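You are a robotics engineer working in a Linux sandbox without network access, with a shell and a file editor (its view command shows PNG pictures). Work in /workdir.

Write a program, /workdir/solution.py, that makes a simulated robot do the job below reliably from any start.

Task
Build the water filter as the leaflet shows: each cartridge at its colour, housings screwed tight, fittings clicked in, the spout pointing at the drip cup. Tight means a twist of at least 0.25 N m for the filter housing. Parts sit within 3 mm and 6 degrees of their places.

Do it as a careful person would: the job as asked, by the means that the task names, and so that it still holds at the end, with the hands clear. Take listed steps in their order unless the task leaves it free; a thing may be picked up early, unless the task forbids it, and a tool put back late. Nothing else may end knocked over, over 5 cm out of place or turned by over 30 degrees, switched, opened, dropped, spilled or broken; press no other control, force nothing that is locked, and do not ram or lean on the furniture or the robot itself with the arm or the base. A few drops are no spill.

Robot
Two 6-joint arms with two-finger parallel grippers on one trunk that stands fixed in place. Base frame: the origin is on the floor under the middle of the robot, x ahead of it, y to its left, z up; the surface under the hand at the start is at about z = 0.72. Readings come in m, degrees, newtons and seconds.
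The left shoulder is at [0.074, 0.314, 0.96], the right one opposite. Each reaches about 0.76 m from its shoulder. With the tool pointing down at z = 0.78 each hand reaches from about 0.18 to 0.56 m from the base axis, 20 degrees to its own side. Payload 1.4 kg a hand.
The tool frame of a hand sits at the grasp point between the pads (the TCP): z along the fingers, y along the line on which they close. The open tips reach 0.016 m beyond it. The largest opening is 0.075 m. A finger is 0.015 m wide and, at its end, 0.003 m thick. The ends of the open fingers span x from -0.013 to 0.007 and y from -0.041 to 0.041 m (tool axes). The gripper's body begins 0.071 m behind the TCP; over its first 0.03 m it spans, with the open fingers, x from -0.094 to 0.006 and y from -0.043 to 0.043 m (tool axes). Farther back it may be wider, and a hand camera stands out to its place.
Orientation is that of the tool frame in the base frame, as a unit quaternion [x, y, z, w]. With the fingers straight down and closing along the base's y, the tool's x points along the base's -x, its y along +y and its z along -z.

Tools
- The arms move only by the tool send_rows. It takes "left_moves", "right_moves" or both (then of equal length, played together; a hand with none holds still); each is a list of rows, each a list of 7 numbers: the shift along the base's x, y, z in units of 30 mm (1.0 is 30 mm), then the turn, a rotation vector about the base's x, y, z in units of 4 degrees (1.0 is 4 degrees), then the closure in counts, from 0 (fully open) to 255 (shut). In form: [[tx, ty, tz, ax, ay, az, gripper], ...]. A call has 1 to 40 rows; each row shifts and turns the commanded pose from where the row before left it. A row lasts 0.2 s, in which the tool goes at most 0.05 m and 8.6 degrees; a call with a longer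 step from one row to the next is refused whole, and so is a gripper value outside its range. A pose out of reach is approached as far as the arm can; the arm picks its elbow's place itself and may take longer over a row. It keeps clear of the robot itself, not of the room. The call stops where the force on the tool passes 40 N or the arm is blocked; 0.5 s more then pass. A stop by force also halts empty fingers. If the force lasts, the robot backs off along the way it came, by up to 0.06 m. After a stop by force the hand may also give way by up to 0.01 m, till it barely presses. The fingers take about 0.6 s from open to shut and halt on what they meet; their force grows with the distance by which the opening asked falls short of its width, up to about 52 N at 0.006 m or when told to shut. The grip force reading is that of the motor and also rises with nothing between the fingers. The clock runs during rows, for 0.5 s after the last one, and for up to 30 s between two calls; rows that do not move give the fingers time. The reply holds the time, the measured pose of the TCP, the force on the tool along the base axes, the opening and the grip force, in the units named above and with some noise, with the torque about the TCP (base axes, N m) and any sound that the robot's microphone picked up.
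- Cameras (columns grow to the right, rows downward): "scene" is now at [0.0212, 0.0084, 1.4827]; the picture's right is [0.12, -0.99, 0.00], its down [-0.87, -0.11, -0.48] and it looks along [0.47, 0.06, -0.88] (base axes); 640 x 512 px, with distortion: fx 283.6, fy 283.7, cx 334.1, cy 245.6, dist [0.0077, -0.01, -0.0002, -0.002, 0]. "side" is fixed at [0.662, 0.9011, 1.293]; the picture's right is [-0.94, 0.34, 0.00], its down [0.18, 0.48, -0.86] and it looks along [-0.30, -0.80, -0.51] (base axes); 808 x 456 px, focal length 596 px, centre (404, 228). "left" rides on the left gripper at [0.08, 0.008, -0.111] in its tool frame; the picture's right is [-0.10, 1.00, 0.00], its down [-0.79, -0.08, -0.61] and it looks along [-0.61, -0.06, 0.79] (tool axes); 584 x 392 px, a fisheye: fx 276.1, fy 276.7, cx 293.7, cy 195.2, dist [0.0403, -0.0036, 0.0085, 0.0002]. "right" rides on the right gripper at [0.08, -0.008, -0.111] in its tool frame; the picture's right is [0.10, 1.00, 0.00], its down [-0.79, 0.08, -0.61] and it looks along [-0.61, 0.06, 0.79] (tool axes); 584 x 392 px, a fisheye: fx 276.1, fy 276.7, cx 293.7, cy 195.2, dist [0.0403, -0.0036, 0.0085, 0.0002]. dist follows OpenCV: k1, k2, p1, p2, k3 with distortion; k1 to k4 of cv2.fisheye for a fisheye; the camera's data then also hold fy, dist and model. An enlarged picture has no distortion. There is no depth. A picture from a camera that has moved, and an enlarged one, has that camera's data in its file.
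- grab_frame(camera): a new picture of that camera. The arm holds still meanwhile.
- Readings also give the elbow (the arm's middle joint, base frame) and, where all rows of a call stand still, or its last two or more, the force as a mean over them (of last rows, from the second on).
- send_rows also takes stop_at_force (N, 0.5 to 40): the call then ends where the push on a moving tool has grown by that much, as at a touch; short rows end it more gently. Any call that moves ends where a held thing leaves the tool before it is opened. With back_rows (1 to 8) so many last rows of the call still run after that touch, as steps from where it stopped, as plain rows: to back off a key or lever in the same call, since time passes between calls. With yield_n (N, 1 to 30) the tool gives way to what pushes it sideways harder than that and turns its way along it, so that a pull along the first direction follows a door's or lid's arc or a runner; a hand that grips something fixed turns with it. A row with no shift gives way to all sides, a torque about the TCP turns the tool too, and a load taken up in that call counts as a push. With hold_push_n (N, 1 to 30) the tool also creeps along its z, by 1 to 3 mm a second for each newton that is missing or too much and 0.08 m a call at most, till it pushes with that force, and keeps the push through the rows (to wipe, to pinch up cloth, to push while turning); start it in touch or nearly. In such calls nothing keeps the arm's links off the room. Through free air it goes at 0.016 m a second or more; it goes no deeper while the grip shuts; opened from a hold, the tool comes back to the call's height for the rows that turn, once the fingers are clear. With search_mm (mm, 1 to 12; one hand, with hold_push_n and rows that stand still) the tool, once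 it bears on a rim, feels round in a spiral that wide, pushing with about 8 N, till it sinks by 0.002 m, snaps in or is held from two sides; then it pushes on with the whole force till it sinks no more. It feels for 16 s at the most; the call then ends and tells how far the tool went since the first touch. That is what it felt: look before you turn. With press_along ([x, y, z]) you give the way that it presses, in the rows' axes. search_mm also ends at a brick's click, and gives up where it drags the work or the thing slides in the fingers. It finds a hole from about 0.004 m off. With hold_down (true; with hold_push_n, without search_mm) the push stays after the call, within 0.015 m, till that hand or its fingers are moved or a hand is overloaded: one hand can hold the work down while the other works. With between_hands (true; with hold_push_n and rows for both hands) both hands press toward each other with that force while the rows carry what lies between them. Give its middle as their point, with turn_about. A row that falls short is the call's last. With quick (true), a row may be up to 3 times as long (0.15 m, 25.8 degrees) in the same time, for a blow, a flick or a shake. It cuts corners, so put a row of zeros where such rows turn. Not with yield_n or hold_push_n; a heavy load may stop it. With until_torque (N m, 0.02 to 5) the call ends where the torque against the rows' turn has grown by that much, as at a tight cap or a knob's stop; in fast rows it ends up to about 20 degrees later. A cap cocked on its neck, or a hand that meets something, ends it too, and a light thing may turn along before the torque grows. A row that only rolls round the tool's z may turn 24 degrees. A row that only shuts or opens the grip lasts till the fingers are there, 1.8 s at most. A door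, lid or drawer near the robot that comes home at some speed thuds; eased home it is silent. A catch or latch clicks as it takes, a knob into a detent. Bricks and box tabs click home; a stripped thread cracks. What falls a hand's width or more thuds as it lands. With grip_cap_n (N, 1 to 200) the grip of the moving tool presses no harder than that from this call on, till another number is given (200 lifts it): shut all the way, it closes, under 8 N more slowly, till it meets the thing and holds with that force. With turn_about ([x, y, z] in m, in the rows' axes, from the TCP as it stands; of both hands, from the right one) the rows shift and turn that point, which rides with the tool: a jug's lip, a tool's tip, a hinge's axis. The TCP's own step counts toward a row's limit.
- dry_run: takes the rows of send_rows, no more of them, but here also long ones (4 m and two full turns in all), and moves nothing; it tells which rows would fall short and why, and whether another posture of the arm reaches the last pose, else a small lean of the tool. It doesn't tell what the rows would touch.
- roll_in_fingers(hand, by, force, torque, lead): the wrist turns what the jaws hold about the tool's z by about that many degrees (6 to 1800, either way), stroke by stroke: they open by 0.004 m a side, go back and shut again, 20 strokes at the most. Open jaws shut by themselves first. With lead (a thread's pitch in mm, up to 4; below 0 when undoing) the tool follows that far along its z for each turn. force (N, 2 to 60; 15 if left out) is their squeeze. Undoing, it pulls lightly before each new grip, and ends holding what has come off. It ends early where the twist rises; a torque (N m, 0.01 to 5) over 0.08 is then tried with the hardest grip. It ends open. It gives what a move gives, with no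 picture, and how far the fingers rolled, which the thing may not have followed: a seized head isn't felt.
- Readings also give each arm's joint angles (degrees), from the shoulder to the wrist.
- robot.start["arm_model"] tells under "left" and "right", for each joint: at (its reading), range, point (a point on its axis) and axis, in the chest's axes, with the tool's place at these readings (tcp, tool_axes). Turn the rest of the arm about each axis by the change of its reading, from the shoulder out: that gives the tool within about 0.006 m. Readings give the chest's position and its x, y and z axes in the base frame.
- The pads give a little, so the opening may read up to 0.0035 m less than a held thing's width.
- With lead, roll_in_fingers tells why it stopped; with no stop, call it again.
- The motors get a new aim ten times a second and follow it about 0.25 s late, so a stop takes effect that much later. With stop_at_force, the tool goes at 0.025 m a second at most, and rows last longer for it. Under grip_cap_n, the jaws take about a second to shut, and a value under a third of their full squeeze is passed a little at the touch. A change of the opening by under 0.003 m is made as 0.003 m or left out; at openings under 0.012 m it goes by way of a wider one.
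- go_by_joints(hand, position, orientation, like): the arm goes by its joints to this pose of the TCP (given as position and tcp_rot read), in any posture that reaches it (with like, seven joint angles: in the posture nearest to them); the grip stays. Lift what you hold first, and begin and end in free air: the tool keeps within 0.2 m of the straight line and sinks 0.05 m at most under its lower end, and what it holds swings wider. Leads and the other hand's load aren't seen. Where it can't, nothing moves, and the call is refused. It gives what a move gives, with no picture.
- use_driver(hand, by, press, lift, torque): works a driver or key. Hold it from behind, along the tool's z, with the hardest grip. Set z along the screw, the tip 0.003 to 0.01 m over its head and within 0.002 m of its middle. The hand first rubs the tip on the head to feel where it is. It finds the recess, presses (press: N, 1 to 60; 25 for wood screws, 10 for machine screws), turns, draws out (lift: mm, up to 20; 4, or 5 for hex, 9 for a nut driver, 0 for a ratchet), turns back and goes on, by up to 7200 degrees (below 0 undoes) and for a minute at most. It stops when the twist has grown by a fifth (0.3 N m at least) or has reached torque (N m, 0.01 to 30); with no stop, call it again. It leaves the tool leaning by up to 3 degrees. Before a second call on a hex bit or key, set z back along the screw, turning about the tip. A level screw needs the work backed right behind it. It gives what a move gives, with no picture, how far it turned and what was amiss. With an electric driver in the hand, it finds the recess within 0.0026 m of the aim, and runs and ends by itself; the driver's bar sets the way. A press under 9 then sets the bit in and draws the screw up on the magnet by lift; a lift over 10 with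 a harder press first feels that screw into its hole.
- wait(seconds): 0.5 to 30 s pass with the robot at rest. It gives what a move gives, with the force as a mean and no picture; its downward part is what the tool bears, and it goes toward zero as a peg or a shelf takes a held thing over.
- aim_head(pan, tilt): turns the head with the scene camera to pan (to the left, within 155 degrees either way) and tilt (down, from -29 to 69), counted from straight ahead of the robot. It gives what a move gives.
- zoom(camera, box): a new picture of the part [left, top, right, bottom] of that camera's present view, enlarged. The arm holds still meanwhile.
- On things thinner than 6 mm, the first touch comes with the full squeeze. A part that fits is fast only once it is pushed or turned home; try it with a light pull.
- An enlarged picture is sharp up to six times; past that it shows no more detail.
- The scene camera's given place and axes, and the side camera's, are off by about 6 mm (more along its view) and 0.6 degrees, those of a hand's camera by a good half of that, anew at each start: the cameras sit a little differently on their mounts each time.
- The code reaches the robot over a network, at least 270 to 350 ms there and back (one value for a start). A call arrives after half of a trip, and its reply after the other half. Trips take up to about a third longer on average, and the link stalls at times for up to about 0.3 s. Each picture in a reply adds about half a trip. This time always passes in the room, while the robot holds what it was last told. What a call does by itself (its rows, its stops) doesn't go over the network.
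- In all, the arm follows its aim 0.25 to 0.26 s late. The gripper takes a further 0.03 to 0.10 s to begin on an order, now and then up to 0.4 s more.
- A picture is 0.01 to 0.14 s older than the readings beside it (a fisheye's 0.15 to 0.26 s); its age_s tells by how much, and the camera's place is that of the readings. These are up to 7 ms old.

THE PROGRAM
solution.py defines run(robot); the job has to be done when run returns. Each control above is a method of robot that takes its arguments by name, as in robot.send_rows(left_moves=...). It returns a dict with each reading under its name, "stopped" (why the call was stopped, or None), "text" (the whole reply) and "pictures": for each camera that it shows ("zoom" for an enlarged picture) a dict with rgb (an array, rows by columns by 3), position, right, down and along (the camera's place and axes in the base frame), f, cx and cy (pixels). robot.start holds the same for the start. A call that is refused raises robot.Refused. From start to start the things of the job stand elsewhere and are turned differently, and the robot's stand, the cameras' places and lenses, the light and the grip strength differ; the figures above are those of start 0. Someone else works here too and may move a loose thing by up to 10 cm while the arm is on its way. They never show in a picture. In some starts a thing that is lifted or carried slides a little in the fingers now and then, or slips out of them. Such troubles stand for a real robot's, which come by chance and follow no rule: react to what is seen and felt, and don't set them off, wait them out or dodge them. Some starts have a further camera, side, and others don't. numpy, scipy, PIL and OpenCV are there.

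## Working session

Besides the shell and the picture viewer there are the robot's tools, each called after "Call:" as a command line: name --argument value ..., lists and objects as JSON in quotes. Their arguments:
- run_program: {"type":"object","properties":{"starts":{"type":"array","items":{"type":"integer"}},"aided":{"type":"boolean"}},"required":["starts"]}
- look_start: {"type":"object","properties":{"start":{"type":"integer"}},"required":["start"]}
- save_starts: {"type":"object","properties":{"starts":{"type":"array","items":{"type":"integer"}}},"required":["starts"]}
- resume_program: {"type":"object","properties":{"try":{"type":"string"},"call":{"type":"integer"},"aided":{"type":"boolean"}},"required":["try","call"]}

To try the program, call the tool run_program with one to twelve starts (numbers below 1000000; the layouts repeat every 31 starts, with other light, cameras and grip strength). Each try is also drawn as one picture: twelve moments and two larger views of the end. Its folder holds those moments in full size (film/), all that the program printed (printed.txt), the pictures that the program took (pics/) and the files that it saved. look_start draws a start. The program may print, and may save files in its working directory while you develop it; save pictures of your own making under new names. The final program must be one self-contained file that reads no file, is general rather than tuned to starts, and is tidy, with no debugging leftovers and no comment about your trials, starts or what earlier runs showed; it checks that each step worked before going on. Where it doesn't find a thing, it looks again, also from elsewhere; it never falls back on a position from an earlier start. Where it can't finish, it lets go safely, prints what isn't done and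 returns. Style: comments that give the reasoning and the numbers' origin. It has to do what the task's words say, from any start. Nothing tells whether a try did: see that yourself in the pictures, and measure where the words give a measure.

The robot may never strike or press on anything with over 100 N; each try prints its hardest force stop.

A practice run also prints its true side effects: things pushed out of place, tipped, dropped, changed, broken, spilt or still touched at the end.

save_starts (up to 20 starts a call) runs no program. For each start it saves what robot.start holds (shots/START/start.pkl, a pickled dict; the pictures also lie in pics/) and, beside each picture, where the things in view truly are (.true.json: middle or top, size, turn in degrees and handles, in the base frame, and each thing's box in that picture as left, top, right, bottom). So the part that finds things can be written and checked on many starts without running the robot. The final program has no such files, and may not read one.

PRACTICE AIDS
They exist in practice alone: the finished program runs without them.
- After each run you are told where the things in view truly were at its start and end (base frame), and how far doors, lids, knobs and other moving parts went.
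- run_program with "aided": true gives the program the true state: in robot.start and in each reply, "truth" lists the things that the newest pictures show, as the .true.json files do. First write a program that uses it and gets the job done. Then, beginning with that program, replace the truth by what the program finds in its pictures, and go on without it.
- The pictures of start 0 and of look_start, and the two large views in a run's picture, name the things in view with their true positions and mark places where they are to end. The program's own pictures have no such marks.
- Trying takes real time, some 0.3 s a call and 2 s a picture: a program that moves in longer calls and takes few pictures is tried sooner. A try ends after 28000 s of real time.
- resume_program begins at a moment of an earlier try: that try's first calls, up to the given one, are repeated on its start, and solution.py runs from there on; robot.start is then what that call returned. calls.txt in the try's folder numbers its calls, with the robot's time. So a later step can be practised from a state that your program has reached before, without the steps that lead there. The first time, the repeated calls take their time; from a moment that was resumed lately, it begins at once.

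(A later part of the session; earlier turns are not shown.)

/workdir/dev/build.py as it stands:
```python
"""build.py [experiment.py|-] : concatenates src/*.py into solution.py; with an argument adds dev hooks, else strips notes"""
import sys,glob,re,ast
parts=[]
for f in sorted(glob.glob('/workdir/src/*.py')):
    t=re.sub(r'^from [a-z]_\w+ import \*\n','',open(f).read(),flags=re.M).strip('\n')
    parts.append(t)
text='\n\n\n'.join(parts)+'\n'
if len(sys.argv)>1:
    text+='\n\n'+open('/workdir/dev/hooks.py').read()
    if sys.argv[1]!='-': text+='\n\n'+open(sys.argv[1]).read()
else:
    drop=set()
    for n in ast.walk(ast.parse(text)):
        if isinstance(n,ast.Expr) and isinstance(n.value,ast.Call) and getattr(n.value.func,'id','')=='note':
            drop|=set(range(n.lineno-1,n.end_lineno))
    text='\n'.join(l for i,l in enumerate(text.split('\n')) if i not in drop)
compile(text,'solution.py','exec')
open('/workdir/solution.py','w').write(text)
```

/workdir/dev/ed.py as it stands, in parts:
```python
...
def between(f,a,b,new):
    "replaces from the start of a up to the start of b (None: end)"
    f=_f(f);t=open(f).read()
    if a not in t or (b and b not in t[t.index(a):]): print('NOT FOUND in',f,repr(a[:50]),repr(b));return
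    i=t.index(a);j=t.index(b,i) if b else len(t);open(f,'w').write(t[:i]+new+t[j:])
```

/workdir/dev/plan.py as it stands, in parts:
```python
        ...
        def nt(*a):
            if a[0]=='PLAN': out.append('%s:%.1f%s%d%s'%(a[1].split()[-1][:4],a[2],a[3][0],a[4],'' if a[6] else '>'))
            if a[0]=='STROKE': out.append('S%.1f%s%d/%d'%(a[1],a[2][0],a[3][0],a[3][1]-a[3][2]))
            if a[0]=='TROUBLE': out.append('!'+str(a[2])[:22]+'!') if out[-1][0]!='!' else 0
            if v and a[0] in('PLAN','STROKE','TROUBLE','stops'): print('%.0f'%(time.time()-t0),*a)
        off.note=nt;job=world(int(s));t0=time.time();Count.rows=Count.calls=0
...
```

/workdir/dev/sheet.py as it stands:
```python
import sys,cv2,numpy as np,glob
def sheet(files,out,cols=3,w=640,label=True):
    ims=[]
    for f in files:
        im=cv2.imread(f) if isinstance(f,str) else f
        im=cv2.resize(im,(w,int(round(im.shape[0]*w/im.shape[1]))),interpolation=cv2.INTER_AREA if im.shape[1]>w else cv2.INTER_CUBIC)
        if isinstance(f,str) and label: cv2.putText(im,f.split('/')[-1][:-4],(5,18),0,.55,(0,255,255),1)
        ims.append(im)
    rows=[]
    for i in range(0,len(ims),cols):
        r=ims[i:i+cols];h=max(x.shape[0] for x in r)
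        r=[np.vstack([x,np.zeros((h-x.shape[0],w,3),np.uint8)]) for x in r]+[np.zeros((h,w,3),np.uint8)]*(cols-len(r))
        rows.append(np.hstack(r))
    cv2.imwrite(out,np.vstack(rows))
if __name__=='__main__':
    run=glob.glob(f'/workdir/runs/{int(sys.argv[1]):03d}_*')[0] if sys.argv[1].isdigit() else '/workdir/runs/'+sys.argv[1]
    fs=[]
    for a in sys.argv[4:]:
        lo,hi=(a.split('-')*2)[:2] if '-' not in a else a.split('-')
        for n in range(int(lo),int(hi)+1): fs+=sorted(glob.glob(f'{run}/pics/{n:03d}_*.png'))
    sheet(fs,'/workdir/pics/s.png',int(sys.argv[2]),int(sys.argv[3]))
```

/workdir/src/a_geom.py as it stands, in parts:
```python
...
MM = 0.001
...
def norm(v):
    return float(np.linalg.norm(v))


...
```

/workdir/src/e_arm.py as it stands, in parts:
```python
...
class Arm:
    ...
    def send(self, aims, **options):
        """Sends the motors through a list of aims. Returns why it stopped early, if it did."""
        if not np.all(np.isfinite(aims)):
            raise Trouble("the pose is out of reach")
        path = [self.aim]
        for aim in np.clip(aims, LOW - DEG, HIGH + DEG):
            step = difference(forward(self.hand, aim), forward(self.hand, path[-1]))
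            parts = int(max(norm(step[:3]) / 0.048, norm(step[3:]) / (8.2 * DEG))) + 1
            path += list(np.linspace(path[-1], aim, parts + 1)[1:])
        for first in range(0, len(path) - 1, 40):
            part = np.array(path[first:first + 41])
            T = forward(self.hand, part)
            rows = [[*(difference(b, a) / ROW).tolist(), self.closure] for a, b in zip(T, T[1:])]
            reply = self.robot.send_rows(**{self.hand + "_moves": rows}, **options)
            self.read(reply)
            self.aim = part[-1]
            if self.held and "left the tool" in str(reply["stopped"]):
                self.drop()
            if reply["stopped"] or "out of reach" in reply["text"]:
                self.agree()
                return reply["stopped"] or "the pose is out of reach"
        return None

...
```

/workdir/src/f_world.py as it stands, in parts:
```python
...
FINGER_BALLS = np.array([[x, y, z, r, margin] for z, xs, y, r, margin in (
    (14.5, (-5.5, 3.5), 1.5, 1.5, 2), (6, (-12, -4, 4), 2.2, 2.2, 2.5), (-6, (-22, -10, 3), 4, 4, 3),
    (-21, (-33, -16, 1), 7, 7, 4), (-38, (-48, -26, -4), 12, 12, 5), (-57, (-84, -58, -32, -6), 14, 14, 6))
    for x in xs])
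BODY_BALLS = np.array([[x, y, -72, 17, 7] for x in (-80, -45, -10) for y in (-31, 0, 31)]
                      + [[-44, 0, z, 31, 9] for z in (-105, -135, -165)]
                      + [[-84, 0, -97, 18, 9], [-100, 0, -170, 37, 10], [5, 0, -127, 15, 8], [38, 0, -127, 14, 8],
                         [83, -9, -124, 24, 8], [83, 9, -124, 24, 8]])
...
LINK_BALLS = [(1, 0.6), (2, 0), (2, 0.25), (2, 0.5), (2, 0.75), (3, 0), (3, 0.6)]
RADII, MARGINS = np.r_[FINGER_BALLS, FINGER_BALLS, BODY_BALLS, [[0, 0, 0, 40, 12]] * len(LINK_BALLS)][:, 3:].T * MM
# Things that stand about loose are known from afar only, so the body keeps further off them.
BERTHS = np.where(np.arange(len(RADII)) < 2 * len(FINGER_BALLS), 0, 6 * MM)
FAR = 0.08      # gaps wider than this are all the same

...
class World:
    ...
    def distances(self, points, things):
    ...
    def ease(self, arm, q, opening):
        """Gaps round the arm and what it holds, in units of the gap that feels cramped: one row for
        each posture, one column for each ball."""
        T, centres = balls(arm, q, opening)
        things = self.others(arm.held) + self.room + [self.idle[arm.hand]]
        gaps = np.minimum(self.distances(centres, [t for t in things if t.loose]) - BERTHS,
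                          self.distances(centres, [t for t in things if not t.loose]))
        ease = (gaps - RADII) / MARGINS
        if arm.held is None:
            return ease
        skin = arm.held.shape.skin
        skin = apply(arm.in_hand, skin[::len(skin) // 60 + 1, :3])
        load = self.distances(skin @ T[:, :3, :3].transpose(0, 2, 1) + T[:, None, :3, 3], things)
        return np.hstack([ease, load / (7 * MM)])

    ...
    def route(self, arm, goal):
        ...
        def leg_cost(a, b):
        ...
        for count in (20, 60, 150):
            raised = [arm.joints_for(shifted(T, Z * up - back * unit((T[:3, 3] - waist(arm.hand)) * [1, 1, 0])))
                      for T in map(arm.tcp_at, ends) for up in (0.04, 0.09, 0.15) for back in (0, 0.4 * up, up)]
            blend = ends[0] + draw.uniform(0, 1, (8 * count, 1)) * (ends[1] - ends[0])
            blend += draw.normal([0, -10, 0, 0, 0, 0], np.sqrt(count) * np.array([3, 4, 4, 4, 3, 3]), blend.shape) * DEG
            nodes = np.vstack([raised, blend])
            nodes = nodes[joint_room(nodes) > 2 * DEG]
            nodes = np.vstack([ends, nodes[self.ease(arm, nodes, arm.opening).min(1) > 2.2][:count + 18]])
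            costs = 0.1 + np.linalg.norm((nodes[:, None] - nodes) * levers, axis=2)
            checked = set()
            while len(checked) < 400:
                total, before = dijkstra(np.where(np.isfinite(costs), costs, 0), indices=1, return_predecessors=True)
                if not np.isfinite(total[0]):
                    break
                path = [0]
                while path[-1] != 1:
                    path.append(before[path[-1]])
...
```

```bash
cd /workdir && cat src/j_survey.py src/d_shapes.py
```

```text
from i_hands import *

# ----------------------------------------------------------------------------------------------
# Getting to know the arms and the table, and finding things again
# ----------------------------------------------------------------------------------------------
# Postures whose pictures together cover the table, for the left arm and mirrored for the right one:
# x, y, z of the TCP, lean and bearing.
SURVEY = ((0.34, 0.10, 1.0, 15, -20), (0.24, 0.10, 0.98, 0, -20), (0.24, 0.30, 0.98, -10, 0),
          (0.35, 0.31, 1.0, 3, 12), (0.43, 0.30, 1.0, 20, 0), (0.44, 0.20, 1.02, 32, 10))
# What the leaflet lists, and what that stands in; tall things first, since they hide the others.
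STOCK = [(kind, 1) for kind in CARTRIDGES[::-1]] + [(HOUSING, 3), (BLOCK, 1), (RING, 3), (CUP, 1), (DISC, 3), (GRID, 1),
                                                    (KNOB, 1), (NIPPLE, 1)]


class Surveyor(Hands):
    def sweep(self, arm, postures=SURVEY, scatter=0.0):
        """Wide pictures from postures over the table."""
        s = SIDE[arm.hand]
        for posture in postures:
            x, y, z, lean, bearing = posture + scatter * self.draw.uniform(-1, 1, 5) * [0.05, 0.05, 0.01, 10, 25]
            q = arm.joints_for(pose(attitude(s * bearing * DEG, lean * DEG), [x, s * y, z]))
            if joint_room(q) > 0 and self.world.ease(arm, q[None], arm.opening).min() > 2:
                self.go(arm, q, 0.25)
                for left, right in ((-1.15, 0.05), (-0.05, 1.15)):
                    yield self.shoot(arm, apply(arm.tcp @ arm.mount, [[left, -0.95, 1], [right, 0.25, 1]]))

    def survey(self, scatter=0.0):
        arms = sorted(self.arms.values(), key=lambda arm: arm is not self.active)
        return [view for arm in arms for view in self.sweep(arm, scatter=scatter)]

    def wake(self):
        """Raises both arms and finds where each camera sits on its hand."""
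        for arm in self.arms.values():
            arm.agree()
            done(arm.follow([waiting_posture(arm)]))
        for arm in self.arms.values():
            for _ in range(3):
                if arm.find_fingers():
                    break
                self.look_from_elsewhere(np.array([0.35, 0.25 * SIDE[arm.hand], TABLE]), 0.1, 0.3, 0.4)

    def spot_base(self):
        """The base, by its blue label, as an arm that is not yet calibrated sees it."""
        for scatter in (0, 1, 1):
            for arm in self.arms.values():
                for q in self.viewpoints(arm, np.array([0.45, 0.02, TABLE]), 0.36, 0.46, 2 + scatter):
                    self.go(arm, q, 0.25)
                    view = self.shoot(arm, disc_round(np.array([0.45, 0.02, TABLE]), 0.22))
                    for group in filter(None, guesses(view, BASE)):
                        found = best_of(view, BASE.shape, group, arm.doubt(group[0][:3, 3]))
                        note("spot", found, found.T)
                        if found.support > 0.7 and found.share > 0.6:
                            return arm, [(view.q, view.side, inv(view.T) @ found.T, found.cov)]
        raise Trouble("the base is not found")

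    def sight_base(self, arm, base, sightings):
        """Looks at the base from the eight postures that tell most about the arm's errors (each time
        the one that adds most information). Returns where this arm takes the base to be."""
        middle = base[:3, 3] + Z * 0.03
        postures = list(self.viewpoints(arm, middle, 0.25, 0.45, 150))
        noise = np.repeat([0.6 * MM, 0.15 * DEG], 3)[:, None]
        gains = [J.T @ J for J in (arm.error_jacobian(q, 0, middle) / noise * ERROR_SIZE for q in postures)]
        known, chosen = np.eye(len(ERROR_SIZE)), []
        while len(sightings) < 8 and postures:
            while len(chosen) + len(sightings) < 8 and postures:
                k = int(np.argmax([np.linalg.slogdet(known + gain)[1] for gain in gains]))
                known += gains.pop(k)
                chosen.append(postures.pop(k))
            while chosen:
                self.go(arm, chosen.pop(int(np.argmin([norm(q - arm.q) for q in chosen]))), 0.25)
                view = self.shoot(arm, apply(base, BASE.shape.corners * 1.2))
                found = self.locate(view, Thing(BASE, base), 2 * arm.doubt(base[:3, 3]))
                note("cal", found, base)
                if found.support > 0.6 and found.share > 0.4:
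                    sightings.append((view.q, view.side, inv(view.T) @ found.T, found.cov))
                    base = calibrate(arm, sightings, base, True)
        return base

    def learn_arms(self):
        """Calibrates both arms on the base, which is taken to stand midway between their verdicts."""
        first, sightings = self.spot_base()
        seen = first.tcp @ first.mount @ sightings[0][2]
        base = calibrate(first, sightings, pose(spin(2, heading(seen[:3, 0])), [*seen[:2, 3], TABLE]) @ BASE.rests[0], True)
        records, verdicts = {arm: sightings if arm is first else [] for arm in self.arms.values()}, []
        for arm in sorted(records, key=lambda arm: arm is not first):
            base = self.sight_base(arm, base, records[arm])
            verdicts.append(base)
        base = nudged(verdicts[0], difference(verdicts[1], verdicts[0]) / 2)
        for arm, sightings in records.items():
            calibrate(arm, sightings, base, False)
        note("base at", base[:3, 3] / MM, heading(base[:3, 0]) / DEG, difference(*verdicts) / MM)
        self.base = Thing(BASE, base)
        self.world.things.append(self.base)

    def find_furniture(self, views):
        """The table's corner gives the walls and the neighbouring work place, which is kept clear of."""
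        world = self.world
        corners = [pose(None, [x, y, TABLE]) for x in np.arange(0.15, 0.24, 0.01) for y in np.arange(-0.58, -0.4, 0.01)]
        table = find_among(views, TABLE_TOP, world.things, corners, 0.05)
        if table is None:
            return False
        x, y, _ = table.T[:3, 3]
        boards = [pose(spin(2, turn * DEG), [x + dx, y + dy, TABLE]) @ LEAFLET.rests[0] for turn in (-5, -2, 1, 4)
                  for dx in np.arange(0.36, 0.425, 0.01) for dy in np.arange(0.45, 0.56, 0.015)]
        leaflet = find_among(views, LEAFLET, world.things, boards, 0.1)
        if leaflet is None:
            return False
        world.screens = [leaflet, Thing(LEAFLET, pose(None, [x + 0.385, y + 1.155, TABLE]) @ LEAFLET.rests[0]),
                         obstacle((0.15, 0.945, 0), (0.32, 2, 0.05), table.T)]
        world.room[2:] = [obstacle((-1, -1, 0), (2, y, 2)), obstacle((x + 0.58, -1, 0), (2, 2, 2)),
                          obstacle((0.05, 1.1, 0), (0.4, 2, 0.2), table.T)]
        return True

    def find_spout(self, views, known):
        for block in self.world.of_kind(BLOCK):
            spout = find_among(views, SPOUT, known, spout_stands(block, 72))
            if spout:
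                turn = heading((inv(block.T) @ spout.T)[:3, 0])
                return [Thing(SPOUT, block.T @ pose(spin(2, turn), Z * BLOCK_TOP * MM), block)]
        return []

    def take_stock(self):
        """Finds the furniture and all things, with more pictures from other places while any is missing."""
        world, views = self.world, []
        for scatter in (0, 1, 1):
            views += self.survey(scatter)
            for kind, count in STOCK:
                for _ in range(count):      # things that touch show as one patch, until one of them is known
                    lacking = count - len(world.of_kind(kind))
                    if lacking:
                        world.things += find(views, kind, world.others(None), lacking, (RACK_TOP, 0)[kind is not RING:])
            if not world.of_kind(SPOUT):
                world.things += self.find_spout(views, world.others(None))
            furnished = world.screens or self.find_furniture(views)
            missing = [kind.name for kind, count in STOCK + [(SPOUT, 1)] if len(world.of_kind(kind)) < count]
            if furnished and not missing:
                break
        else:
            raise Trouble("not found: " + ", ".join(missing or ["the table's corner and the leaflet"]))
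        rack = find_among(views, RACK, world.others(None), [
            pose(R, [*ring.T[:2, 3], TABLE]) for ring in world.of_kind(RING) for R in spin(2, headings(RACK, np.eye(4)))])
        world.things += [rack] if rack else []

    def find_again(self, thing):
        """Looks round the place where a thing was last seen, and then over the whole table."""
        views, spot = [], np.r_[thing.centre[:2], TABLE + 0.02]
        for stage in range(5):
            if stage < 3:
                views += [self.look_from_elsewhere(spot, 0.17)[1] for _ in range(2 - min(stage, 1))]
            else:
                views += self.survey(stage - 3)
            known = [t for t in self.world.others(thing) if t.holder is not thing and not t.lost]
            if thing.kind is SPOUT:
                found = self.find_spout(views, known)
            else:
                found = find(views, thing.kind, known) or find(views, thing.kind, known, 1, (6, 20, 36, 50), True)
            if found:
                self.world.move(thing, min(found[0].T @ thing.kind.turns, key=lambda T: norm(difference(T, thing.T)[3:])))
                thing.holder, thing.lost = found[0].holder, False
                return
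        raise Trouble("the %s is not found" % thing.kind.name)
from b_kin import *
from c_fit import *

# ----------------------------------------------------------------------------------------------
# The things of the job. Sizes (mm) are those at which the edges meet close pictures of them.
# ----------------------------------------------------------------------------------------------
TABLE = 0.72
COLLAR_X, COLLAR_Y, DECK, COLLAR_TOP, POST_TOP = (-88, 0, 88), 30, 35.3, 52.9, 59.9
SOCKET_Y, SHELF, FRAME_X, FRAME_Y, FRAME_TOP = -49.9, 13.5, -37, -50.55, 18.6
SOCKETS = {"nipple": (-112, 32.05, 5.25), "spout": (45, 44.05, 6.25), "knob": (112, 32.05, 5.25)}  # x, top, bore
STEM, SPOUT_STEM, CAP_TOP, PIN_TOP, BLOCK_TOP, RACK_TOP = 14, 18.2, 105, 115, 23.1, 12


def base_shape():
    s = Shape(3, 20)
    for x, mix, colour in zip(COLLAR_X, (BLUE, DARK, ORANGE), (NAVY, BLACK, CLAY)):
        s.patch(x - 24, x + 24, -16.4, -3.3, DECK + 0.7, mix)
        s.paint(np.array([[x + u, v, DECK] for u in range(-18, 19, 4) for v in (-13, -10, -7)]), Z, colour)
        s.top_rim(20.95, COLLAR_TOP, -1, BRIGHT, BRIGHT, (x, COLLAR_Y))
        s.top_rim(3.64, POST_TOP, 1, NONE, BRIGHT, (x, COLLAR_Y))
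        s.drum(24.1, DECK, COLLAR_TOP, bore=20.8, at=(x, COLLAR_Y))
        s.drum(5, DECK, POST_TOP - 1, at=(x, COLLAR_Y))
    for x, top, bore in SOCKETS.values():
        s.top_rim(bore, top - 1, -1, BRIGHT, BRIGHT, (x, SOCKET_Y))
        s.top_rim(10.9, top, 1, ANY, BRIGHT, (x, SOCKET_Y))
        s.flank((x, SOCKET_Y, SHELF + 3), (x, SOCKET_Y, top), 10.9, 10.9, DARK)
        s.drum(10.9, SHELF, top - 1, at=(x, SOCKET_Y))
    s.spacing = 6
    s.line((-135, 79.6, 34), (135, 79.6, 34), Z, Y, BRIGHT)
    s.line((-135, -79.7, 12.9), (135, -79.7, 12.9), Z, -Y, BRIGHT)
    middle = np.array([FRAME_X, FRAME_Y, FRAME_TOP])
    for k in (1, -1):
        s.line((k * 139.5, -15, 34), (k * 139.5, 75, 34), Z, k * X, BRIGHT)
        s.line((k * 139.5, -75, 12.9), (k * 139.5, -25, 12.9), Z, k * X, BRIGHT)
        s.line(middle + (k * 40.1, -22, 0), middle + (k * 40.1, 22, 0), Z, -k * X, BRIGHT, BRIGHT, k * X)
        s.line(middle + (-36, k * 25.7, 0), middle + (36, k * 25.7, 0), Z, -k * Y, BRIGHT, BRIGHT, k * Y)
    s.paint(np.array([[x, y, z] for x in range(-130, 131, 20) for y, z in ((70, DECK), (-65, SHELF))]), Z, WHITE)
    s.box((-139, -20, 0), (139, 79, DECK))
    s.box((-139, -79, 0), (139, 0, SHELF - 1))
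    return s.close()


def ring_shape():
    s = Shape(2.5, 8)
    s.lathe(RED, (24.4, 3.15), (24.4, .85), (25.25, 0), (27.7, 0), (28.55, .85), (28.55, 3.15), (27.7, 4),
            (25.25, 4), (24.4, 3.15), (24.4, .85))
    s.drum(28.5, 0, 4, RUBBER, bore=24.4)
    return s.close()


def cartridge_shape(mix, colour):
    s = Shape(2.5)
    s.flank((0, 0, 7), (0, 0, 98), 18.2, 18.2, mix)
    s.band(18.2, 7, mix, 1)
    s.band(18.8, 97.9, mix, -1)
    s.top_rim(18.85, CAP_TOP, 1, ANY, ANY)
    s.rim(18.8, 0, (0, -1), (1, 0), ANY, NONE, (-1, 1))
    s.flank((0, 0, CAP_TOP + 1), (0, 0, PIN_TOP - 2), 4.85, 4.85, ANY)
    s.top_rim(3.7, PIN_TOP, 1, NONE, BRIGHT)
    s.drum(18, 0, 7)
    s.drum(18, 7, 98, colour)
    s.drum(18.7, 98, CAP_TOP, WHITE)
    s.drum(4.3, CAP_TOP, PIN_TOP)
    return s.close()


def disc_shape():
    s = Shape(2, 9)
    s.lathe(GREEN, (0, 0), (21.95, 0), (22.75, .8), (22.75, 9), (21.95, 9.8), (0, 9.8))
    s.top_rim(5.6, 9.3, -1, BRIGHT, BRIGHT)
    s.drum(22.75, 0, 9.3, LEAF, bore=5.6)
    return s.close()


def housing_shape():
    s = Shape(3, 14)
    s.lathe(BLUE, (24.8, 0), (28.65, 0), (28.65, 22.7), (26.7, 22.7))
    s.lathe(BLUE, (26.7, 24), (26.7, 110), (26.2, 119), (23.2, 125), (17, 129), (0, 130))
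    s.rim(24.8, 0, (0, -1), (-1, 0), NONE, BRIGHT, (1, 0))
    s.top_rim(28.65, 22.7, 1, NONE, ANY)
    s.drum(26.7, 22, 116, GLASS)
    s.drum(22, 116, 129, GLASS)
    s.pitch, s.clarity = 7, 0.8
    s.drum(28.6, 0, 21.8, NAVY, bore=24.8)
    return s.close()


def cup_shape():
    s = Shape(2.5, stretch=(35.1, 20.6))
    s.lathe(DARK, (-5, 0), (1.2, 0), (2.55, .36), (3.55, 1.35), (3.9, 2.7), (3.9, 18.7), (3.35, 20), (2.05, 20.55),
            (-5, 20.55))
    for k in (1, -1):
        s.line((-33, k * 21.75, 20.05), (33, k * 21.75, 20.05), Z, -k * Y, BRIGHT, BRIGHT, k * Y)
        s.line((k * 36.6, -19, 20.05), (k * 36.6, 19, 20.05), Z, -k * X, BRIGHT, BRIGHT, k * X)
        s.box((-37, k * 23 - 1.4, 1), (37, k * 23 + 1.4, 19.5), BLACK)
        s.box((k * 37.6 - 1.4, -22.5, 1), (k * 37.6 + 1.4, 22.5, 19.5), BLACK)
    s.twins = [pose(None, way * k * MM) for way in (X, Y) for k in (4, -4)]
    return s.close()


def grid_shape():
    s = Shape(3.1)
    bars = np.linspace(-33.05, 33.05, 8)
    for k in (1, -1):
        s.line((-35, k * 20.4, 12), (35, k * 20.4, 12), Z, k * Y, BRIGHT, BRIGHT, -k * Y)
        s.line((-35, k * 20.4, 0), (35, k * 20.4, 0), -Z, k * Y, ANY)
        s.line((k * 2.95, -8, 25.9), (k * 2.95, 8, 25.9), Z, k * X, ANY, BRIGHT, -k * X)
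        s.line((-2, k * 8.9, 25.9), (2, k * 8.9, 25.9), Z, k * Y, ANY, BRIGHT, -k * Y)
        for x in bars:
            s.line((x + k * 1.94, -16, 11.85), (x + k * 1.94, 16, 11.85), Z, k * X, BRIGHT, BRIGHT, -k * X)
        for x in bars[:-1]:
            s.line((x + 3, k * 16.7, 12), (x + 6.4, k * 16.7, 12), Z, -k * Y, BRIGHT, BRIGHT, k * Y)
        s.box((-35, k * 18.4 - 2, 0), (35, k * 18.4 + 2, 12), METAL)
    s.box((-35, -17, 9), (35, 17, 11.8), BARS)
    s.box((-2.95, -8.9, 12), (2.95, 8.9, 25.9))
    s.twins = [pose(None, X * k * (bars[1] - bars[0]) * MM) for k in (1, -1)]
    return s.close()


def stem(s, r, length):
    """The stem of a fitting; its shoulder is the fitting's origin."""
    s.lathe(ANY, (0, -length), (r - 1, -length), (r, 1 - length), (r, -0.5))
    s.drum(r - 0.3, 0.3 - length, 0, METAL)


def knob_shape():
    s = Shape(1.5, 7)
    stem(s, 5, STEM)
    s.lathe(BLUE, (5, 0), (13.93, 0), (13.93, 18.9), (11.6, 22.2), (0, 22.2))
    s.drum(13.93, 0, 18.9, NAVY)
    s.drum(11.6, 18.9, 22.2, NAVY)
    return s.close()


def nipple_shape():
    s = Shape(1.5, 6)
    stem(s, 5, STEM)
    s.lathe(YELLOW, (5, 0), (9.7, 0), (9.7, 22), (5.65, 25), (5.65, 30), (6.7, 31), (4.7, 37.8), (0, 37.8))
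    s.drum(9.7, 0, 22, BRASS)
    s.drum(5.3, 22, 37.6, BRASS)
    return s.close()


def spout_shape():
    """The outlet lies along x."""
    s = Shape(2)
    stem(s, 6.15, SPOUT_STEM)
    bend = [(28.4 - 28.4 * np.cos(a), 0, 85 + 28.4 * np.sin(a)) for a in np.linspace(0, np.pi, 13)]
    path = [(0, 0, 28)] + bend + [(56.8, 0, 70)]
    for p, q in zip(path, path[1:]):
        s.flank(p, q, 4.7, 4.7, ANY)
    s.rim(9.7, 22.6, (0.7, 0.7), (1, 0), ANY, ANY, (-1, 0))
    s.flank((0, 0, 1), (0, 0, 21), 9.7, 9.7, ANY)
    s.rim(9.7, 0, (0, -1), (1, 0), ANY, NONE, (-1, 1))
    s.drum(9.7, 0, 22.6, METAL)
    s.drum(4.7, 22.6, 88, METAL)
    s.drum(4.7, 70, 88, METAL, at=(56.8, 0))
    for p in bend[1::2]:
        s.box(np.subtract(p, 3.5), np.add(p, 3.5), METAL)
    s.clarity = 0.85
    return s.close()


def block_shape():
    s = Shape(4)
    for k in (1, -1):
        s.line((-98.4, k * 20, BLOCK_TOP), (98.4, k * 20, BLOCK_TOP), Z, k * Y, ANY, BRIGHT, -k * Y)
        s.line((k * 98.4, -20, BLOCK_TOP), (k * 98.4, 20, BLOCK_TOP), Z, k * X, ORANGE, BRIGHT, -k * X)
        s.top_rim(5.55, BLOCK_TOP, -1, BRIGHT, BRIGHT, (k * 75.3, 0))
    s.outline_box(100.2, 30, 0, 2.8, ORANGE)
    s.box((-98.4, -20, 0), (98.4, 20, BLOCK_TOP), CLAY)
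    s.box((-100.2, -30, 0), (100.2, 30, 2.8))
    s.twins = [pose(None, X * k * MM) for k in (-20, -10, 10, 20)]
    return s.close()


def rack_shape():
    s = Shape(6)
    s.outline_box(124, 17.5, 0, 4, ORANGE)
    s.box((-124, -17.5, 0), (124, 17.5, 4), CLAY)
    for k in (1, -1):
        s.patch(-124, 124, 12 * k - 3, 12 * k + 3, 12, BRIGHT)
        s.box((-124, 12 * k - 3, 4), (124, 12 * k + 3, 12))
    return s.close()


def leaflet_shape():
    """The board stands along z and faces -x; its stand is behind it."""
    s = Shape(8, 40)
    for p, q, out in (((-211, 1), (211, 1), -Z), ((-211, 302), (211, 302), Z),
                      ((-211, 1), (-211, 302), -Y), ((211, 1), (211, 302), Y)):
        s.line((0, *p), (0, *q), -X, -X, NONE, BRIGHT, -out)
    s.paint(np.array([[0, y, z] for y in range(-200, 201, 40) for z in (5, 105, 295)]), -X, WHITE)
    s.box((0, -211, 0), (60, 211, 302))
    return s.close()


def table_shape():
    """Its origin is the front corner by the side wall; the gaps at the walls look dark."""
    s = Shape(8)
    for p, q, inner in (((0, 0), (580, 0), Y), ((0, 0), (0, 1000), X), ((580, 0), (580, 1000), -X)):
        s.line((*p, 0), (*q, 0), Z, Z, NONE, BRIGHT, inner)
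    s.box((0, 0, -30), (580, 2000, 0))
    return s.close()


def finger_shape(opening):
    """Edges of the fingers that their own camera sees, in the tool frame."""
    s = Shape(1.5)
    h, face = opening / MM / 2 + 0.3, (0.6, 0, -0.8)
    for k in (1, -1):
        for p, q, inner in (((-9.1, 0, 13), (-32.1, 0, -20), k * Y), ((5.6, 3.23, 12), (7.6, 5.52, -10), -k * Y),
                            ((7.6, 9.49, -22), (8.6, 16.78, -42), -k * Y), ((5, 0.8, 16), (5, 2.05, 16), -Z)):
            s.line(*((x, k * (h + y), z) for x, y, z in (p, q)), face, face, NONE, DARK, inner)
    s.box((-30, -1, -60), (-28, 1, -58))
    return s.close()


# Grips are poses of the TCP in the thing's frame. The pads' place that takes the thing lies at the
# very tip for low things and deeper for tall ones, which need a long line of contact.
TIP, PAD = np.array([-1.5, 0, 11]) * MM, np.array([-4, 0, 1]) * MM


class Grip:
    """cost: how ill it suits the final placing; infinite if it only serves to move the thing about."""

    def __init__(self, point, width, lean, bearing=0, anchor=TIP, cost=0.0, roll=0):
        R = attitude(bearing * DEG, lean * DEG, roll * DEG)
        self.T = pose(R, np.multiply(point, MM) - R @ anchor)
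        self.width, self.cost = width * MM, cost


def low_grips(x, y, z, width, bearing=0, cost=0.0):
    """Grips at any useful lean whose fingertips reach down to height z."""
    return [Grip((x, y, z + 5 * np.cos(lean * DEG) + 6 * abs(np.sin(lean * DEG))), width, lean, bearing, cost=cost)
            for lean in range(-20, 61, 10)]


def side_grips(heights, width, anchor, least=np.inf):
    """Grips across a round thing that stands or lies. Under a lean of `least` the camera would not
    see past the thing to where it is to go. Leans near 55 suit both a lying and a standing thing."""
    return [Grip((0, 0, z), width, lean, anchor=anchor,
                 cost=max(0, (least + 20 - lean) / 30) if least <= lean <= 90 else np.inf)
            for z in heights for lean in (-130, -110, -90, -70, -50, -20, 0, 20, 30, 40, 50, 55, 60, 70, 80, 90, 110, 130)]


def end_grips(low, high):
    """Grips on the two ends of a short thing, for when its sides are barred."""
    return [Grip((0, 0, (low + high) / 2), high - low, 90, cost=np.inf, roll=roll) for roll in (90, -90)]


def standing(height=0.0):
    return pose(None, Z * height * MM)


def lying(radius):
    return pose(spin(1, np.pi / 2), Z * radius * MM)


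class Kind:
    """colour: that by which it is spotted; rests: the ways it can lie on the table; turns: how many
    turns about its z look alike; squeeze and weight in N."""

    def __init__(self, name, shape, colour=None, rests=(), turns=1, grips=(), squeeze=0.0, weight=0.1):
        self.name, self.shape, self.colour, self.rests = name, shape, colour, rests
        self.grips, self.squeeze, self.weight = grips, squeeze, weight
        self.turns = poses(spin(2, np.arange(turns) * 2 * np.pi / turns), np.zeros(3))
        self.round = turns == ROUND


ROUND = 36
OBSTACLE = Kind("obstacle", None)
TABLE_TOP = Kind("table", table_shape())
LEAFLET = Kind("leaflet", leaflet_shape(), rests=[pose(spin(1, 28 * DEG))])
BASE = Kind("base", base_shape(), NAVY, [standing(0.7)])
BLOCK = Kind("block", block_shape(), CLAY, [standing()], 2)
RACK = Kind("rack", rack_shape(), CLAY, [standing()], 2)
# A ring squashes at the lightest squeeze across it, so it is taken by its wall.
RING = Kind("seal ring", ring_shape(), RUBBER, [standing()], ROUND,
            low_grips(0, 26.5, 0.7, 4.1) + low_grips(0, -26.5, 0.7, 4.1), 20)
CARTRIDGES = [Kind(name + " cartridge", cartridge_shape(mix, colour), colour, [standing(), lying(18.7)], ROUND,
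                   side_grips((60, 80), 36, PAD, 30), 25, 1.0)
              for name, mix, colour in (("sediment", BLUE, NAVY), ("carbon", DARK, BLACK), ("ceramic", ORANGE, CLAY))]
DISC = Kind("spacer disc", disc_shape(), LEAF, [standing()], ROUND, low_grips(0, 0, 2, 45.5), 20)
HOUSING = Kind("housing", housing_shape(), NAVY, [standing(), lying(28.65)], ROUND,
               side_grips((75, 100), 53.4, PAD, 40) + side_grips((45, 90), 53.4, TIP), 25, 1.0)
CUP = Kind("drip cup", cup_shape(), BLACK, [standing()], 2,
           low_grips(0, 0, 9, 49) + low_grips(0, 22.9, 8, 3.2, cost=0.3) + low_grips(0, -22.9, 8, 3.2, cost=0.3)
           + low_grips(37.5, 0, 8, 3.2, 90, 0.3) + low_grips(-37.5, 0, 8, 3.2, 90, 0.3), 12)
GRID = Kind("drip grid", grid_shape(), BARS, [standing()], 2,
            low_grips(0, 0, 15, 5.9, 90) + low_grips(0, 0, 15, 17.8, cost=0.4), 20)
KNOB = Kind("knob", knob_shape(), NAVY, [lying(13.93), pose(spin(1, np.pi), Z * 22.2 * MM)], ROUND,
            side_grips([12], 27.9, TIP, 20) + side_grips([-9], 10, TIP) + end_grips(-STEM, 22.2), 45)
NIPPLE = Kind("inlet nipple", nipple_shape(), BRASS, [lying(10)], ROUND,
              side_grips([15], 20, TIP, 20) + side_grips([-9], 10, TIP) + end_grips(-STEM, 38), 45)
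# Taken from the side of its outlet, the spout would hide its own stem from the camera.
SPOUT = Kind("spout", spout_shape(), None, [], 1,
             [Grip((0, 0, z), 9.8, lean, bearing, PAD, cost + abs(np.sin(bearing * DEG)) / 2)
              for z, cost in ((50, 0), (75, 0.1), (92, 0.6)) for lean in range(-20, 71, 10)
              for bearing in range(-120, 121, 30)], 50)
```

```bash
cd /workdir && (python3 dev/plan.py 0 1 2 3 9 11 > /tmp/p1.txt 2>&1 & python3 dev/plan.py 12 13 15 16 19 23 > /tmp/p2.txt 2>&1; wait); cat /tmp/p1.txt /tmp/p2.txt | cut -c1-520
```

```text
0 cpu 19 rows 233 ring:0.8l13 ring:1.0r13 ring:0.9l9 !no free way! ring:1.0l9 !no free way! ring:1.1l9 !no free way! ring:1.2l12 !no free way! ring:1.3l0 !no free way! ring:1.4l0 !no free way! ring:1.1l9 !no free way! ring:1.4l0 !no free way! ring:1.6l3 !no free way! STOPPED
1 cpu 59 rows 3503 ring:0.9r0 ring:0.9l9 ring:0.9l0 cart:1.4l28 cart:1.1l31 cart:1.2r31 disc:1.0r6 !no free way! disc:1.2r6 !no free way! disc:1.1l5 disc:1.1r5 disc:1.0r0 hous:0.8l32 !no free way! hous:1.0l32 S1.2r40/150 hous:0.9l31 S1.2l29/150 hous:0.7l51> hous:0.8l32 S1.1l10/210 cup:1.0r14 grid:1.3l6 nipp:1.1r3> nipp:1.1r12 knob:0.7r37> knob:1.0r12 !no free way! knob:1.1r12 spou:1.2r130
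2 cpu 31 rows 2896 ring:1.0r10 ring:1.0l10 ring:1.1l13 cart:1.3l29 cart:1.2l30 cart:1.1r31 disc:0.9r6 disc:0.9r6 disc:2.0r0 hous:0.8l32 S1.2r40/150 hous:1.2l14 S1.4l29/120 hous:0.7l57> hous:0.8l32 S1.3l29/140 cup:1.0l23 grid:2.6l13 nipp:1.0r36> nipp:1.3r12 knob:2.6r12 spou:1.2r130
3 cpu 62 rows 3200 ring:1.0l1 ring:1.0r1 ring:1.0l1 !no free way! ring:1.1l0 !no free way! ring:1.2l10 !no free way! ring:1.1l0 !no free way! ring:1.2l1 !no free way! ring:1.4l3 !no free way! ring:1.3l6 !no free way! ring:1.3r14 cart:1.4l28 cart:1.2r30 cart:1.2r30 disc:1.0r6 disc:0.9r5 disc:1.0r5 !no free way! disc:1.1r4 hous:1.0l14 S1.2r40/140 hous:1.5l14 S1.2l29/160 hous:0.7l38> hous:0.8l32 S1.0l10/210 cup:0.7l14> cup:1.0l22 grid:1.0l6 nipp:0.9l36> nipp:1.1l12 knob:1.1r36> knob:1.0r12 spou:1.6r130
9 cpu 99 rows 2979 ring:1.0r1 ring:1.0l13 ring:1.0r1 cart:1.2r30 cart:1.2r30 cart:1.2l30 disc:1.0r5 disc:1.2r5 disc:1.3r6 hous:0.9r31 S1.0r10/210 hous:1.4l33 !no free way! hous:1.0l32 S1.2r29/150 hous:0.7l57> hous:0.8l32 S1.2l29/150 cup:1.1r22 !no free way! cup:1.2r22 !no free way! cup:1.6r23 !no free way! cup:1.8r10 !no free way! cup:2.9r10 !no free way! cup:1.3r22 !no free way! cup:1.7r23 !no free way! cup:2.7r12 !no free way! STOPPED
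11 cpu 45 rows 3151 ring:0.9r9 ring:0.9l10 ring:0.9l10 cart:1.8l28 cart:1.2l30 cart:1.1r30 disc:1.0r6 disc:0.9r5 disc:0.9r5 hous:0.7l38> hous:0.8l32 S1.2r40/140 hous:0.7l56> hous:0.8l32 S1.5l40/110 hous:0.7l52> hous:0.8l32 S1.3l29/140 cup:1.0l23 grid:1.0l6 nipp:0.9r15> nipp:1.1r12 knob:3.3r12 !no free way! knob:3.4r12 !no free way! knob:0.8r37> knob:1.3r12 spou:1.7r121
12 cpu 18 rows 379 ring:0.9r9 ring:0.9l9 ring:0.9r9 cart:1.3l30 !no free way! cart:1.4l29 !no free way! cart:1.4l30 !no free way! cart:1.6l29 !no free way! cart:1.8l28 !no free way! cart:1.8l28 !no free way! cart:1.9l28 !no free way! cart:1.8l28 !no free way! cart:1.8l28 !no free way! STOPPED
13 cpu 73 rows 2505 ring:0.9r9 ring:0.9l9 ring:0.9l0 cart:1.3l29 cart:1.2r30 !no free way! cart:1.3r30 !no free way! cart:1.4r29 !no free way! cart:1.4r30 !no free way! cart:1.4l28 cart:1.1r30 disc:0.9r6 disc:0.9r5 disc:1.9r0 hous:0.7l51> hous:0.8l32 S1.2r10/200 hous:0.7l38> hous:0.8l32 S1.3r29/150 hous:0.7l39> hous:0.8l32 S1.2l29/160 cup:1.5r10 grid:3.0l10 !no free way! grid:3.5l10 !no free way! grid:3.5l10 !no free way! grid:3.4l14 !no free way! grid:3.7l16 !no free way! grid:0.9l0> !no free way! grid:4.2l15 !no 
15 cpu 26 rows 264 ring:0.9l9 ring:1.0r1 ring:0.9l0 !no free way! ring:1.0l10 !no free way! ring:1.2l10 !no free way! ring:1.4l12 !no free way! ring:1.1l0 !no free way! ring:1.3l1 !no free way! ring:1.3l12 !no free way! ring:1.2l0 !no free way! ring:1.2l0 !no free way! STOPPED
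16 cpu 83 rows 2598 ring:0.9l1 ring:1.0l10 ring:1.0r10 cart:1.2l30 cart:1.2l30 cart:1.5l28 disc:1.0r6 disc:0.9r5 disc:0.9r0 hous:0.8l32 !no free way! hous:0.9l32 S1.2r40/150 hous:0.9l31 S1.1l10/210 hous:0.7l52> hous:0.8l32 S1.1l10/210 cup:1.0r24 grid:2.7l10 !no free way! grid:2.9l10 knob:1.7r35> !no free way! knob:2.2r35> !no free way! knob:2.2r35> !no free way! knob:1.1r37> !no free way! knob:2.5r35> !no free way! knob:2.4r35> !no free way! knob:2.2r17> !no free way! knob:3.2r35> !no free way! knob:3.5r35> !no fre
19 cpu 8 rows 524 ring:0.9l9 ring:1.0r10 ring:1.0l0 cart:1.3l29 !no grip serves where i! STOPPED
23 cpu 6 rows 385 ring:0.9l10 ring:0.9r9 ring:0.9l10 !no grip serves where i! STOPPED
```

```bash
cd /workdir && sed -i "s/if v and a\[0\] in('PLAN','STROKE','TROUBLE','stops')/if v and a[0] in('PLAN','STROKE','TROUBLE','stops','noway')/" dev/plan.py && (python3 dev/plan.py -v 0 2>&1 | cut -c1-200 | head -8 & python3 dev/plan.py -v 12 2>&1 | cut -c1-200 | head -8; wait); cat dev/off.py | head -30
```

```text
1 PLAN seal ring 0.841508877586958 left 13 1 True [0.52 0.16 0.77]
2 PLAN seal ring 0.954535602593779 right 13 2 True [ 0.51 -0.01  0.77]
3 PLAN seal ring 0.9097693783855283 left 9 1 True [0.51 0.08 0.77]
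5 noway 18.95893264005174 [2.83 2.83] [  0.   -30.29  25.63  69.04   0.    -0.  ] [ 33.79  57.53 -36.65  53.44 -15.15  24.56]
5 TROUBLE advance no free way
6 PLAN seal ring 0.9843069133703582 left 9 1 True [0.51 0.08 0.77]
7 noway 18.95893264005174 [2.83 2.83] [  0.   -30.29  25.63  69.04   0.    -0.  ] [ 33.79  57.53 -36.65  53.44 -15.15  24.56]
7 TROUBLE advance no free way
1 PLAN seal ring 0.8881574962910157 right 9 35 True [ 0.46 -0.1   0.77]
2 PLAN seal ring 0.9064975727608353 left 9 35 True [0.45 0.07 0.77]
3 PLAN seal ring 0.9085067395126 right 9 35 True [ 0.46 -0.01  0.77]
4 PLAN sediment cartridge 1.3330358088967298 left 30 3 True [ 0.46 -0.1   0.76]
6 noway 18.95893264005174 [2.83 2.83] [  0.   -30.29  25.63  69.04   0.    -0.  ] [ 24.04  61.39 -37.68  75.53  18.98  81.65]
6 TROUBLE advance no free way
6 PLAN sediment cartridge 1.4189531688038732 left 29 32 True [ 0.46 -0.1   0.76]
8 noway 18.95893264005174 [2.83 2.83] [  0.   -30.29  25.63  69.04   0.    -0.  ] [ 24.04  61.39 -37.68  75.53  18.98  81.65]
"offline: from off import *  -> names of solution.py; job=restore(None,'013_start0/ck_cal.pkl')"
import sys;sys.path[:0]=['/workdir/dev']
exec(compile(open('/workdir/solution.py').read(),'solution.py','exec'),globals())
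from sheet import sheet
def note(*w):
    w=list(w)
    if len(w)>2 and isinstance(w[1],Fit):
        f=w[1];w[1:3]=['sup %.2f n %d sh %.2f'%(f.support,f.count,f.share),difference(f.T,w[2])/U6]
    print(*w)

import json
def records(path):
    out=[]
    for f in sorted(glob.glob('/workdir/runs/'+path)):
        with open(f,'rb') as h:
            while 1:
                try: out.append(dict(pickle.load(h),run=os.path.dirname(f)))
                except EOFError: break
    return out
_js={}
def view_of(r):
    if r['run'] not in _js: _js[r['run']]=[(f,json.load(open(f))) for f in glob.glob(r['run']+'/pics/*zoom.json')]
    f,j=min(_js[r['run']],key=lambda x:norm(np.subtract(x[1]['position'],r['key'][0]))*100+norm(np.subtract(x[1]['along'],r['key'][1]))*10+abs(x[1]['f']-r['key'][2])*.01)
    v=View(dict(j,rgb=cv2.imread(f[:-4]+'png')[...,::-1].copy()),r['viewT']);v.free=np.kron(np.unpackbits(r['free'])[:292*292].reshape(292,292),np.ones((2,2),np.uint8))
    v.covers=[(KINDS_BY_NAME[k].shape,T,1.5*MM) for k,T in r['covers'] if k in KINDS_BY_NAME];return v
```

```bash
cd /workdir && ./e <<'E'
between('f','# Things that stand about loose are known','FAR = ','''# Things that stand about loose are known from afar only, so the gripper's body keeps further off them.
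BERTHS = MARGINS + np.repeat([0, 6 * MM, 0], [2 * len(FINGER_BALLS), len(BODY_BALLS), len(LINK_BALLS)])
''')
sub('f','FAR = 0.08 ','FAR = 0.09 ')
between('f','        gaps = np.minimum(self.distances(centres, [t for t in things if t.loose])','        if arm.held is None','''        ease = np.minimum((self.distances(centres, [t for t in things if t.loose]) - RADII) / BERTHS,
                          (self.distances(centres, [t for t in things if not t.loose]) - RADII) / MARGINS)
''')
between('f','            costs = 0.1 + np.linalg.norm((nodes[:, None]','        return None','''            costs = 0.1 + 1.8 * np.linalg.norm((nodes[:, None] - nodes) * levers, axis=2)  # as in free air
            checked = np.zeros(costs.shape, bool)
            while True:
                usable = np.isfinite(costs) & (checked | (checked.sum() < 800))
                total, before = dijkstra(np.where(usable, costs, 0), indices=1, return_predecessors=True)
                if not np.isfinite(total[0]):
                    break
                path = [0]
                while path[-1] != 1:
                    path.append(before[path[-1]])
                fresh = [leg for leg in zip(path, path[1:]) if not checked[leg]]
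                if not fresh:
                    return nodes[path[1:]]
                for a, b in fresh:
                    checked[a, b] = checked[b, a] = True
                    costs[a, b] = costs[b, a] = leg_cost(a, b)
''')
E
python3 dev/build.py - && (python3 dev/plan.py 0 1 2 3 9 11 > /tmp/p1.txt 2>&1 & python3 dev/plan.py 12 13 15 16 19 23 > /tmp/p2.txt 2>&1; wait); cat /tmp/p1.txt /tmp/p2.txt | cut -c1-520
```

```text
0 cpu 15 rows 3124 ring:0.6l13 ring:0.8l9 ring:0.7l0 cart:1.2l30 cart:1.1l30 cart:1.1r31 disc:1.7l5 disc:0.7r6 disc:0.8r5 hous:1.3l31 S1.4r40/119 hous:1.3l31 S1.3l29/130 hous:1.2l71> hous:1.1l32 S1.2l29/140 cup:0.8l23 grid:2.5l10 nipp:3.0r35> nipp:3.0r12 knob:0.6r14> knob:0.9r12 spou:1.1r238
1 cpu 12 rows 3111 ring:0.7r0 ring:0.7l9 ring:0.7l9 cart:1.5l28 cart:1.1l31 cart:1.2r31 disc:0.8r6 disc:1.0r5 disc:1.1r5 hous:1.1l32 S1.2r29/150 hous:1.2l31 S1.1l29/150 hous:0.5l51> hous:1.1l32 S1.0l10/210 cup:0.9r14 grid:1.2l6 nipp:1.0r2> nipp:1.0r12 knob:0.5r37> knob:1.0r12 spou:1.2r139
2 cpu 11 rows 2898 ring:0.8r10 ring:0.9l13 ring:0.9l9 cart:1.3l28 cart:1.1r30 cart:1.1r31 disc:0.9r6 disc:0.8r5 disc:2.1l6 hous:1.1l32 S1.2r40/150 hous:1.5l32 S1.3l29/120 hous:0.6l57> hous:1.1l32 S1.2l29/140 cup:0.9l23 grid:2.5l13 nipp:1.2r36> nipp:1.6r12 knob:2.5r12 spou:1.2r139
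3 cpu 18 rows 3172 ring:0.8l1 ring:0.8r10 ring:0.8l1 cart:1.3l28 cart:1.2r30 cart:1.2r30 disc:1.1r6 disc:0.8r5 disc:0.7r4 hous:1.3l33 S1.2r40/140 hous:1.8l32 S1.1l10/190 hous:0.6l38> hous:1.1l32 S0.9l10/210 cup:0.5l14> cup:0.8l22 grid:1.0l6 nipp:0.7l36> nipp:1.0l12 knob:1.2r36> knob:1.0r12 spou:1.7r130
9 cpu 17 rows 3166 ring:0.8r1 ring:0.8l13 ring:0.8r1 cart:1.1r30 cart:1.1r30 cart:1.1l30 disc:0.8r5 disc:1.1r5 disc:1.4r6 hous:1.2r31 S0.9r10/210 hous:1.6l33 S1.1r29/150 hous:0.6l57> hous:1.1l32 S1.1l29/150 cup:0.8r22 grid:4.5r12 knob:0.7r15> knob:1.0l12 nipp:2.7r12> nipp:3.5r11 spou:2.7r184
11 cpu 28 rows 3173 ring:0.7r9 ring:0.7l10 ring:0.7l0 cart:1.8l28 cart:1.2l29 cart:1.1r30 disc:0.9r6 disc:0.7r5 disc:0.9r0 hous:0.6l38> hous:1.0l33 S1.2r40/140 hous:0.6l56> hous:1.1l32 S1.4l40/110 hous:0.7l52> hous:1.1l32 S1.2l29/140 cup:0.8l23 grid:0.8l6 nipp:1.0r15> nipp:1.0r12 knob:3.2r12 !no free way! knob:1.3r12 spou:1.8r211
12 cpu 16 rows 3118 ring:0.7r9 ring:0.7l9 ring:0.7r0 cart:1.3l29 cart:1.1r31 cart:1.1r31 disc:0.7l5 disc:0.7r5 disc:0.7r6 hous:1.0l33 S1.1r40/150 hous:1.2l31 S1.2r29/139 hous:1.7l14 S1.1l29/150 cup:0.5r39> cup:1.2r24 grid:0.7l9> grid:3.1l16 knob:1.8r37> knob:0.9l12 nipp:1.2r36> nipp:1.0r12 !no grip serves! STOPPED
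13 cpu 17 rows 3337 ring:0.7r9 ring:0.7l0 ring:0.7r9 cart:1.2l29 cart:1.2r30 cart:1.1r30 disc:0.7r6 disc:0.7r5 disc:1.9r0 hous:0.5l51> hous:1.1l32 S1.1r10/200 hous:0.6l38> hous:1.1l32 S1.2r29/150 hous:0.6l39> hous:1.1l32 S1.1l10/190 cup:1.3r10 grid:3.0l10 nipp:1.3l37> nipp:1.0l12 knob:0.5r15> knob:1.6r12 spou:1.6r130
15 cpu 13 rows 3120 ring:0.7l10 ring:0.7r1 ring:0.7l9 cart:1.2l29 cart:1.1l30 cart:1.1r31 disc:1.2l5 disc:0.7r6 disc:0.7r6 hous:1.2l33 S1.3r40/119 hous:1.2l31 S1.3l29/120 hous:1.0l52> hous:1.1l32 S1.2l29/140 cup:0.9r15 grid:2.5l10 nipp:0.8l1> nipp:1.0l12 knob:0.8r36> knob:0.9r12 spou:1.1r139
16 cpu 14 rows 3335 ring:0.7l1 ring:0.8l10 ring:0.8r10 cart:1.2l30 cart:1.1l30 cart:1.7l28 disc:0.8r6 disc:0.7r5 disc:0.7r0 hous:1.1l32 S1.1r40/150 hous:1.2l31 S1.0l10/210 hous:0.6l51> hous:1.1l32 S1.0l10/210 cup:0.8r23 grid:2.6l10 knob:1.5r35> knob:1.0l12 nipp:1.7r20> nipp:2.0r12 spou:0.5r238> spou:1.8l247
19 cpu 5 rows 523 ring:0.7l9 ring:0.8r10 ring:0.8l1 cart:1.2l29 !no grip serves where i! STOPPED
23 cpu 16 rows 3103 ring:0.7l10 ring:0.7r9 ring:0.8l1 cart:2.5l28 cart:1.1r30 cart:1.2l30 disc:0.7r6 disc:0.7r6 disc:0.7r4 hous:1.2l31 S1.1r40/150 hous:1.4l14 S1.2l29/140 hous:0.6l56> hous:1.1l32 S1.1l10/190 cup:1.1r11 grid:1.7l7 nipp:4.0r13> nipp:1.3r12 knob:1.3l15> knob:1.2l12 spou:1.3r130
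```

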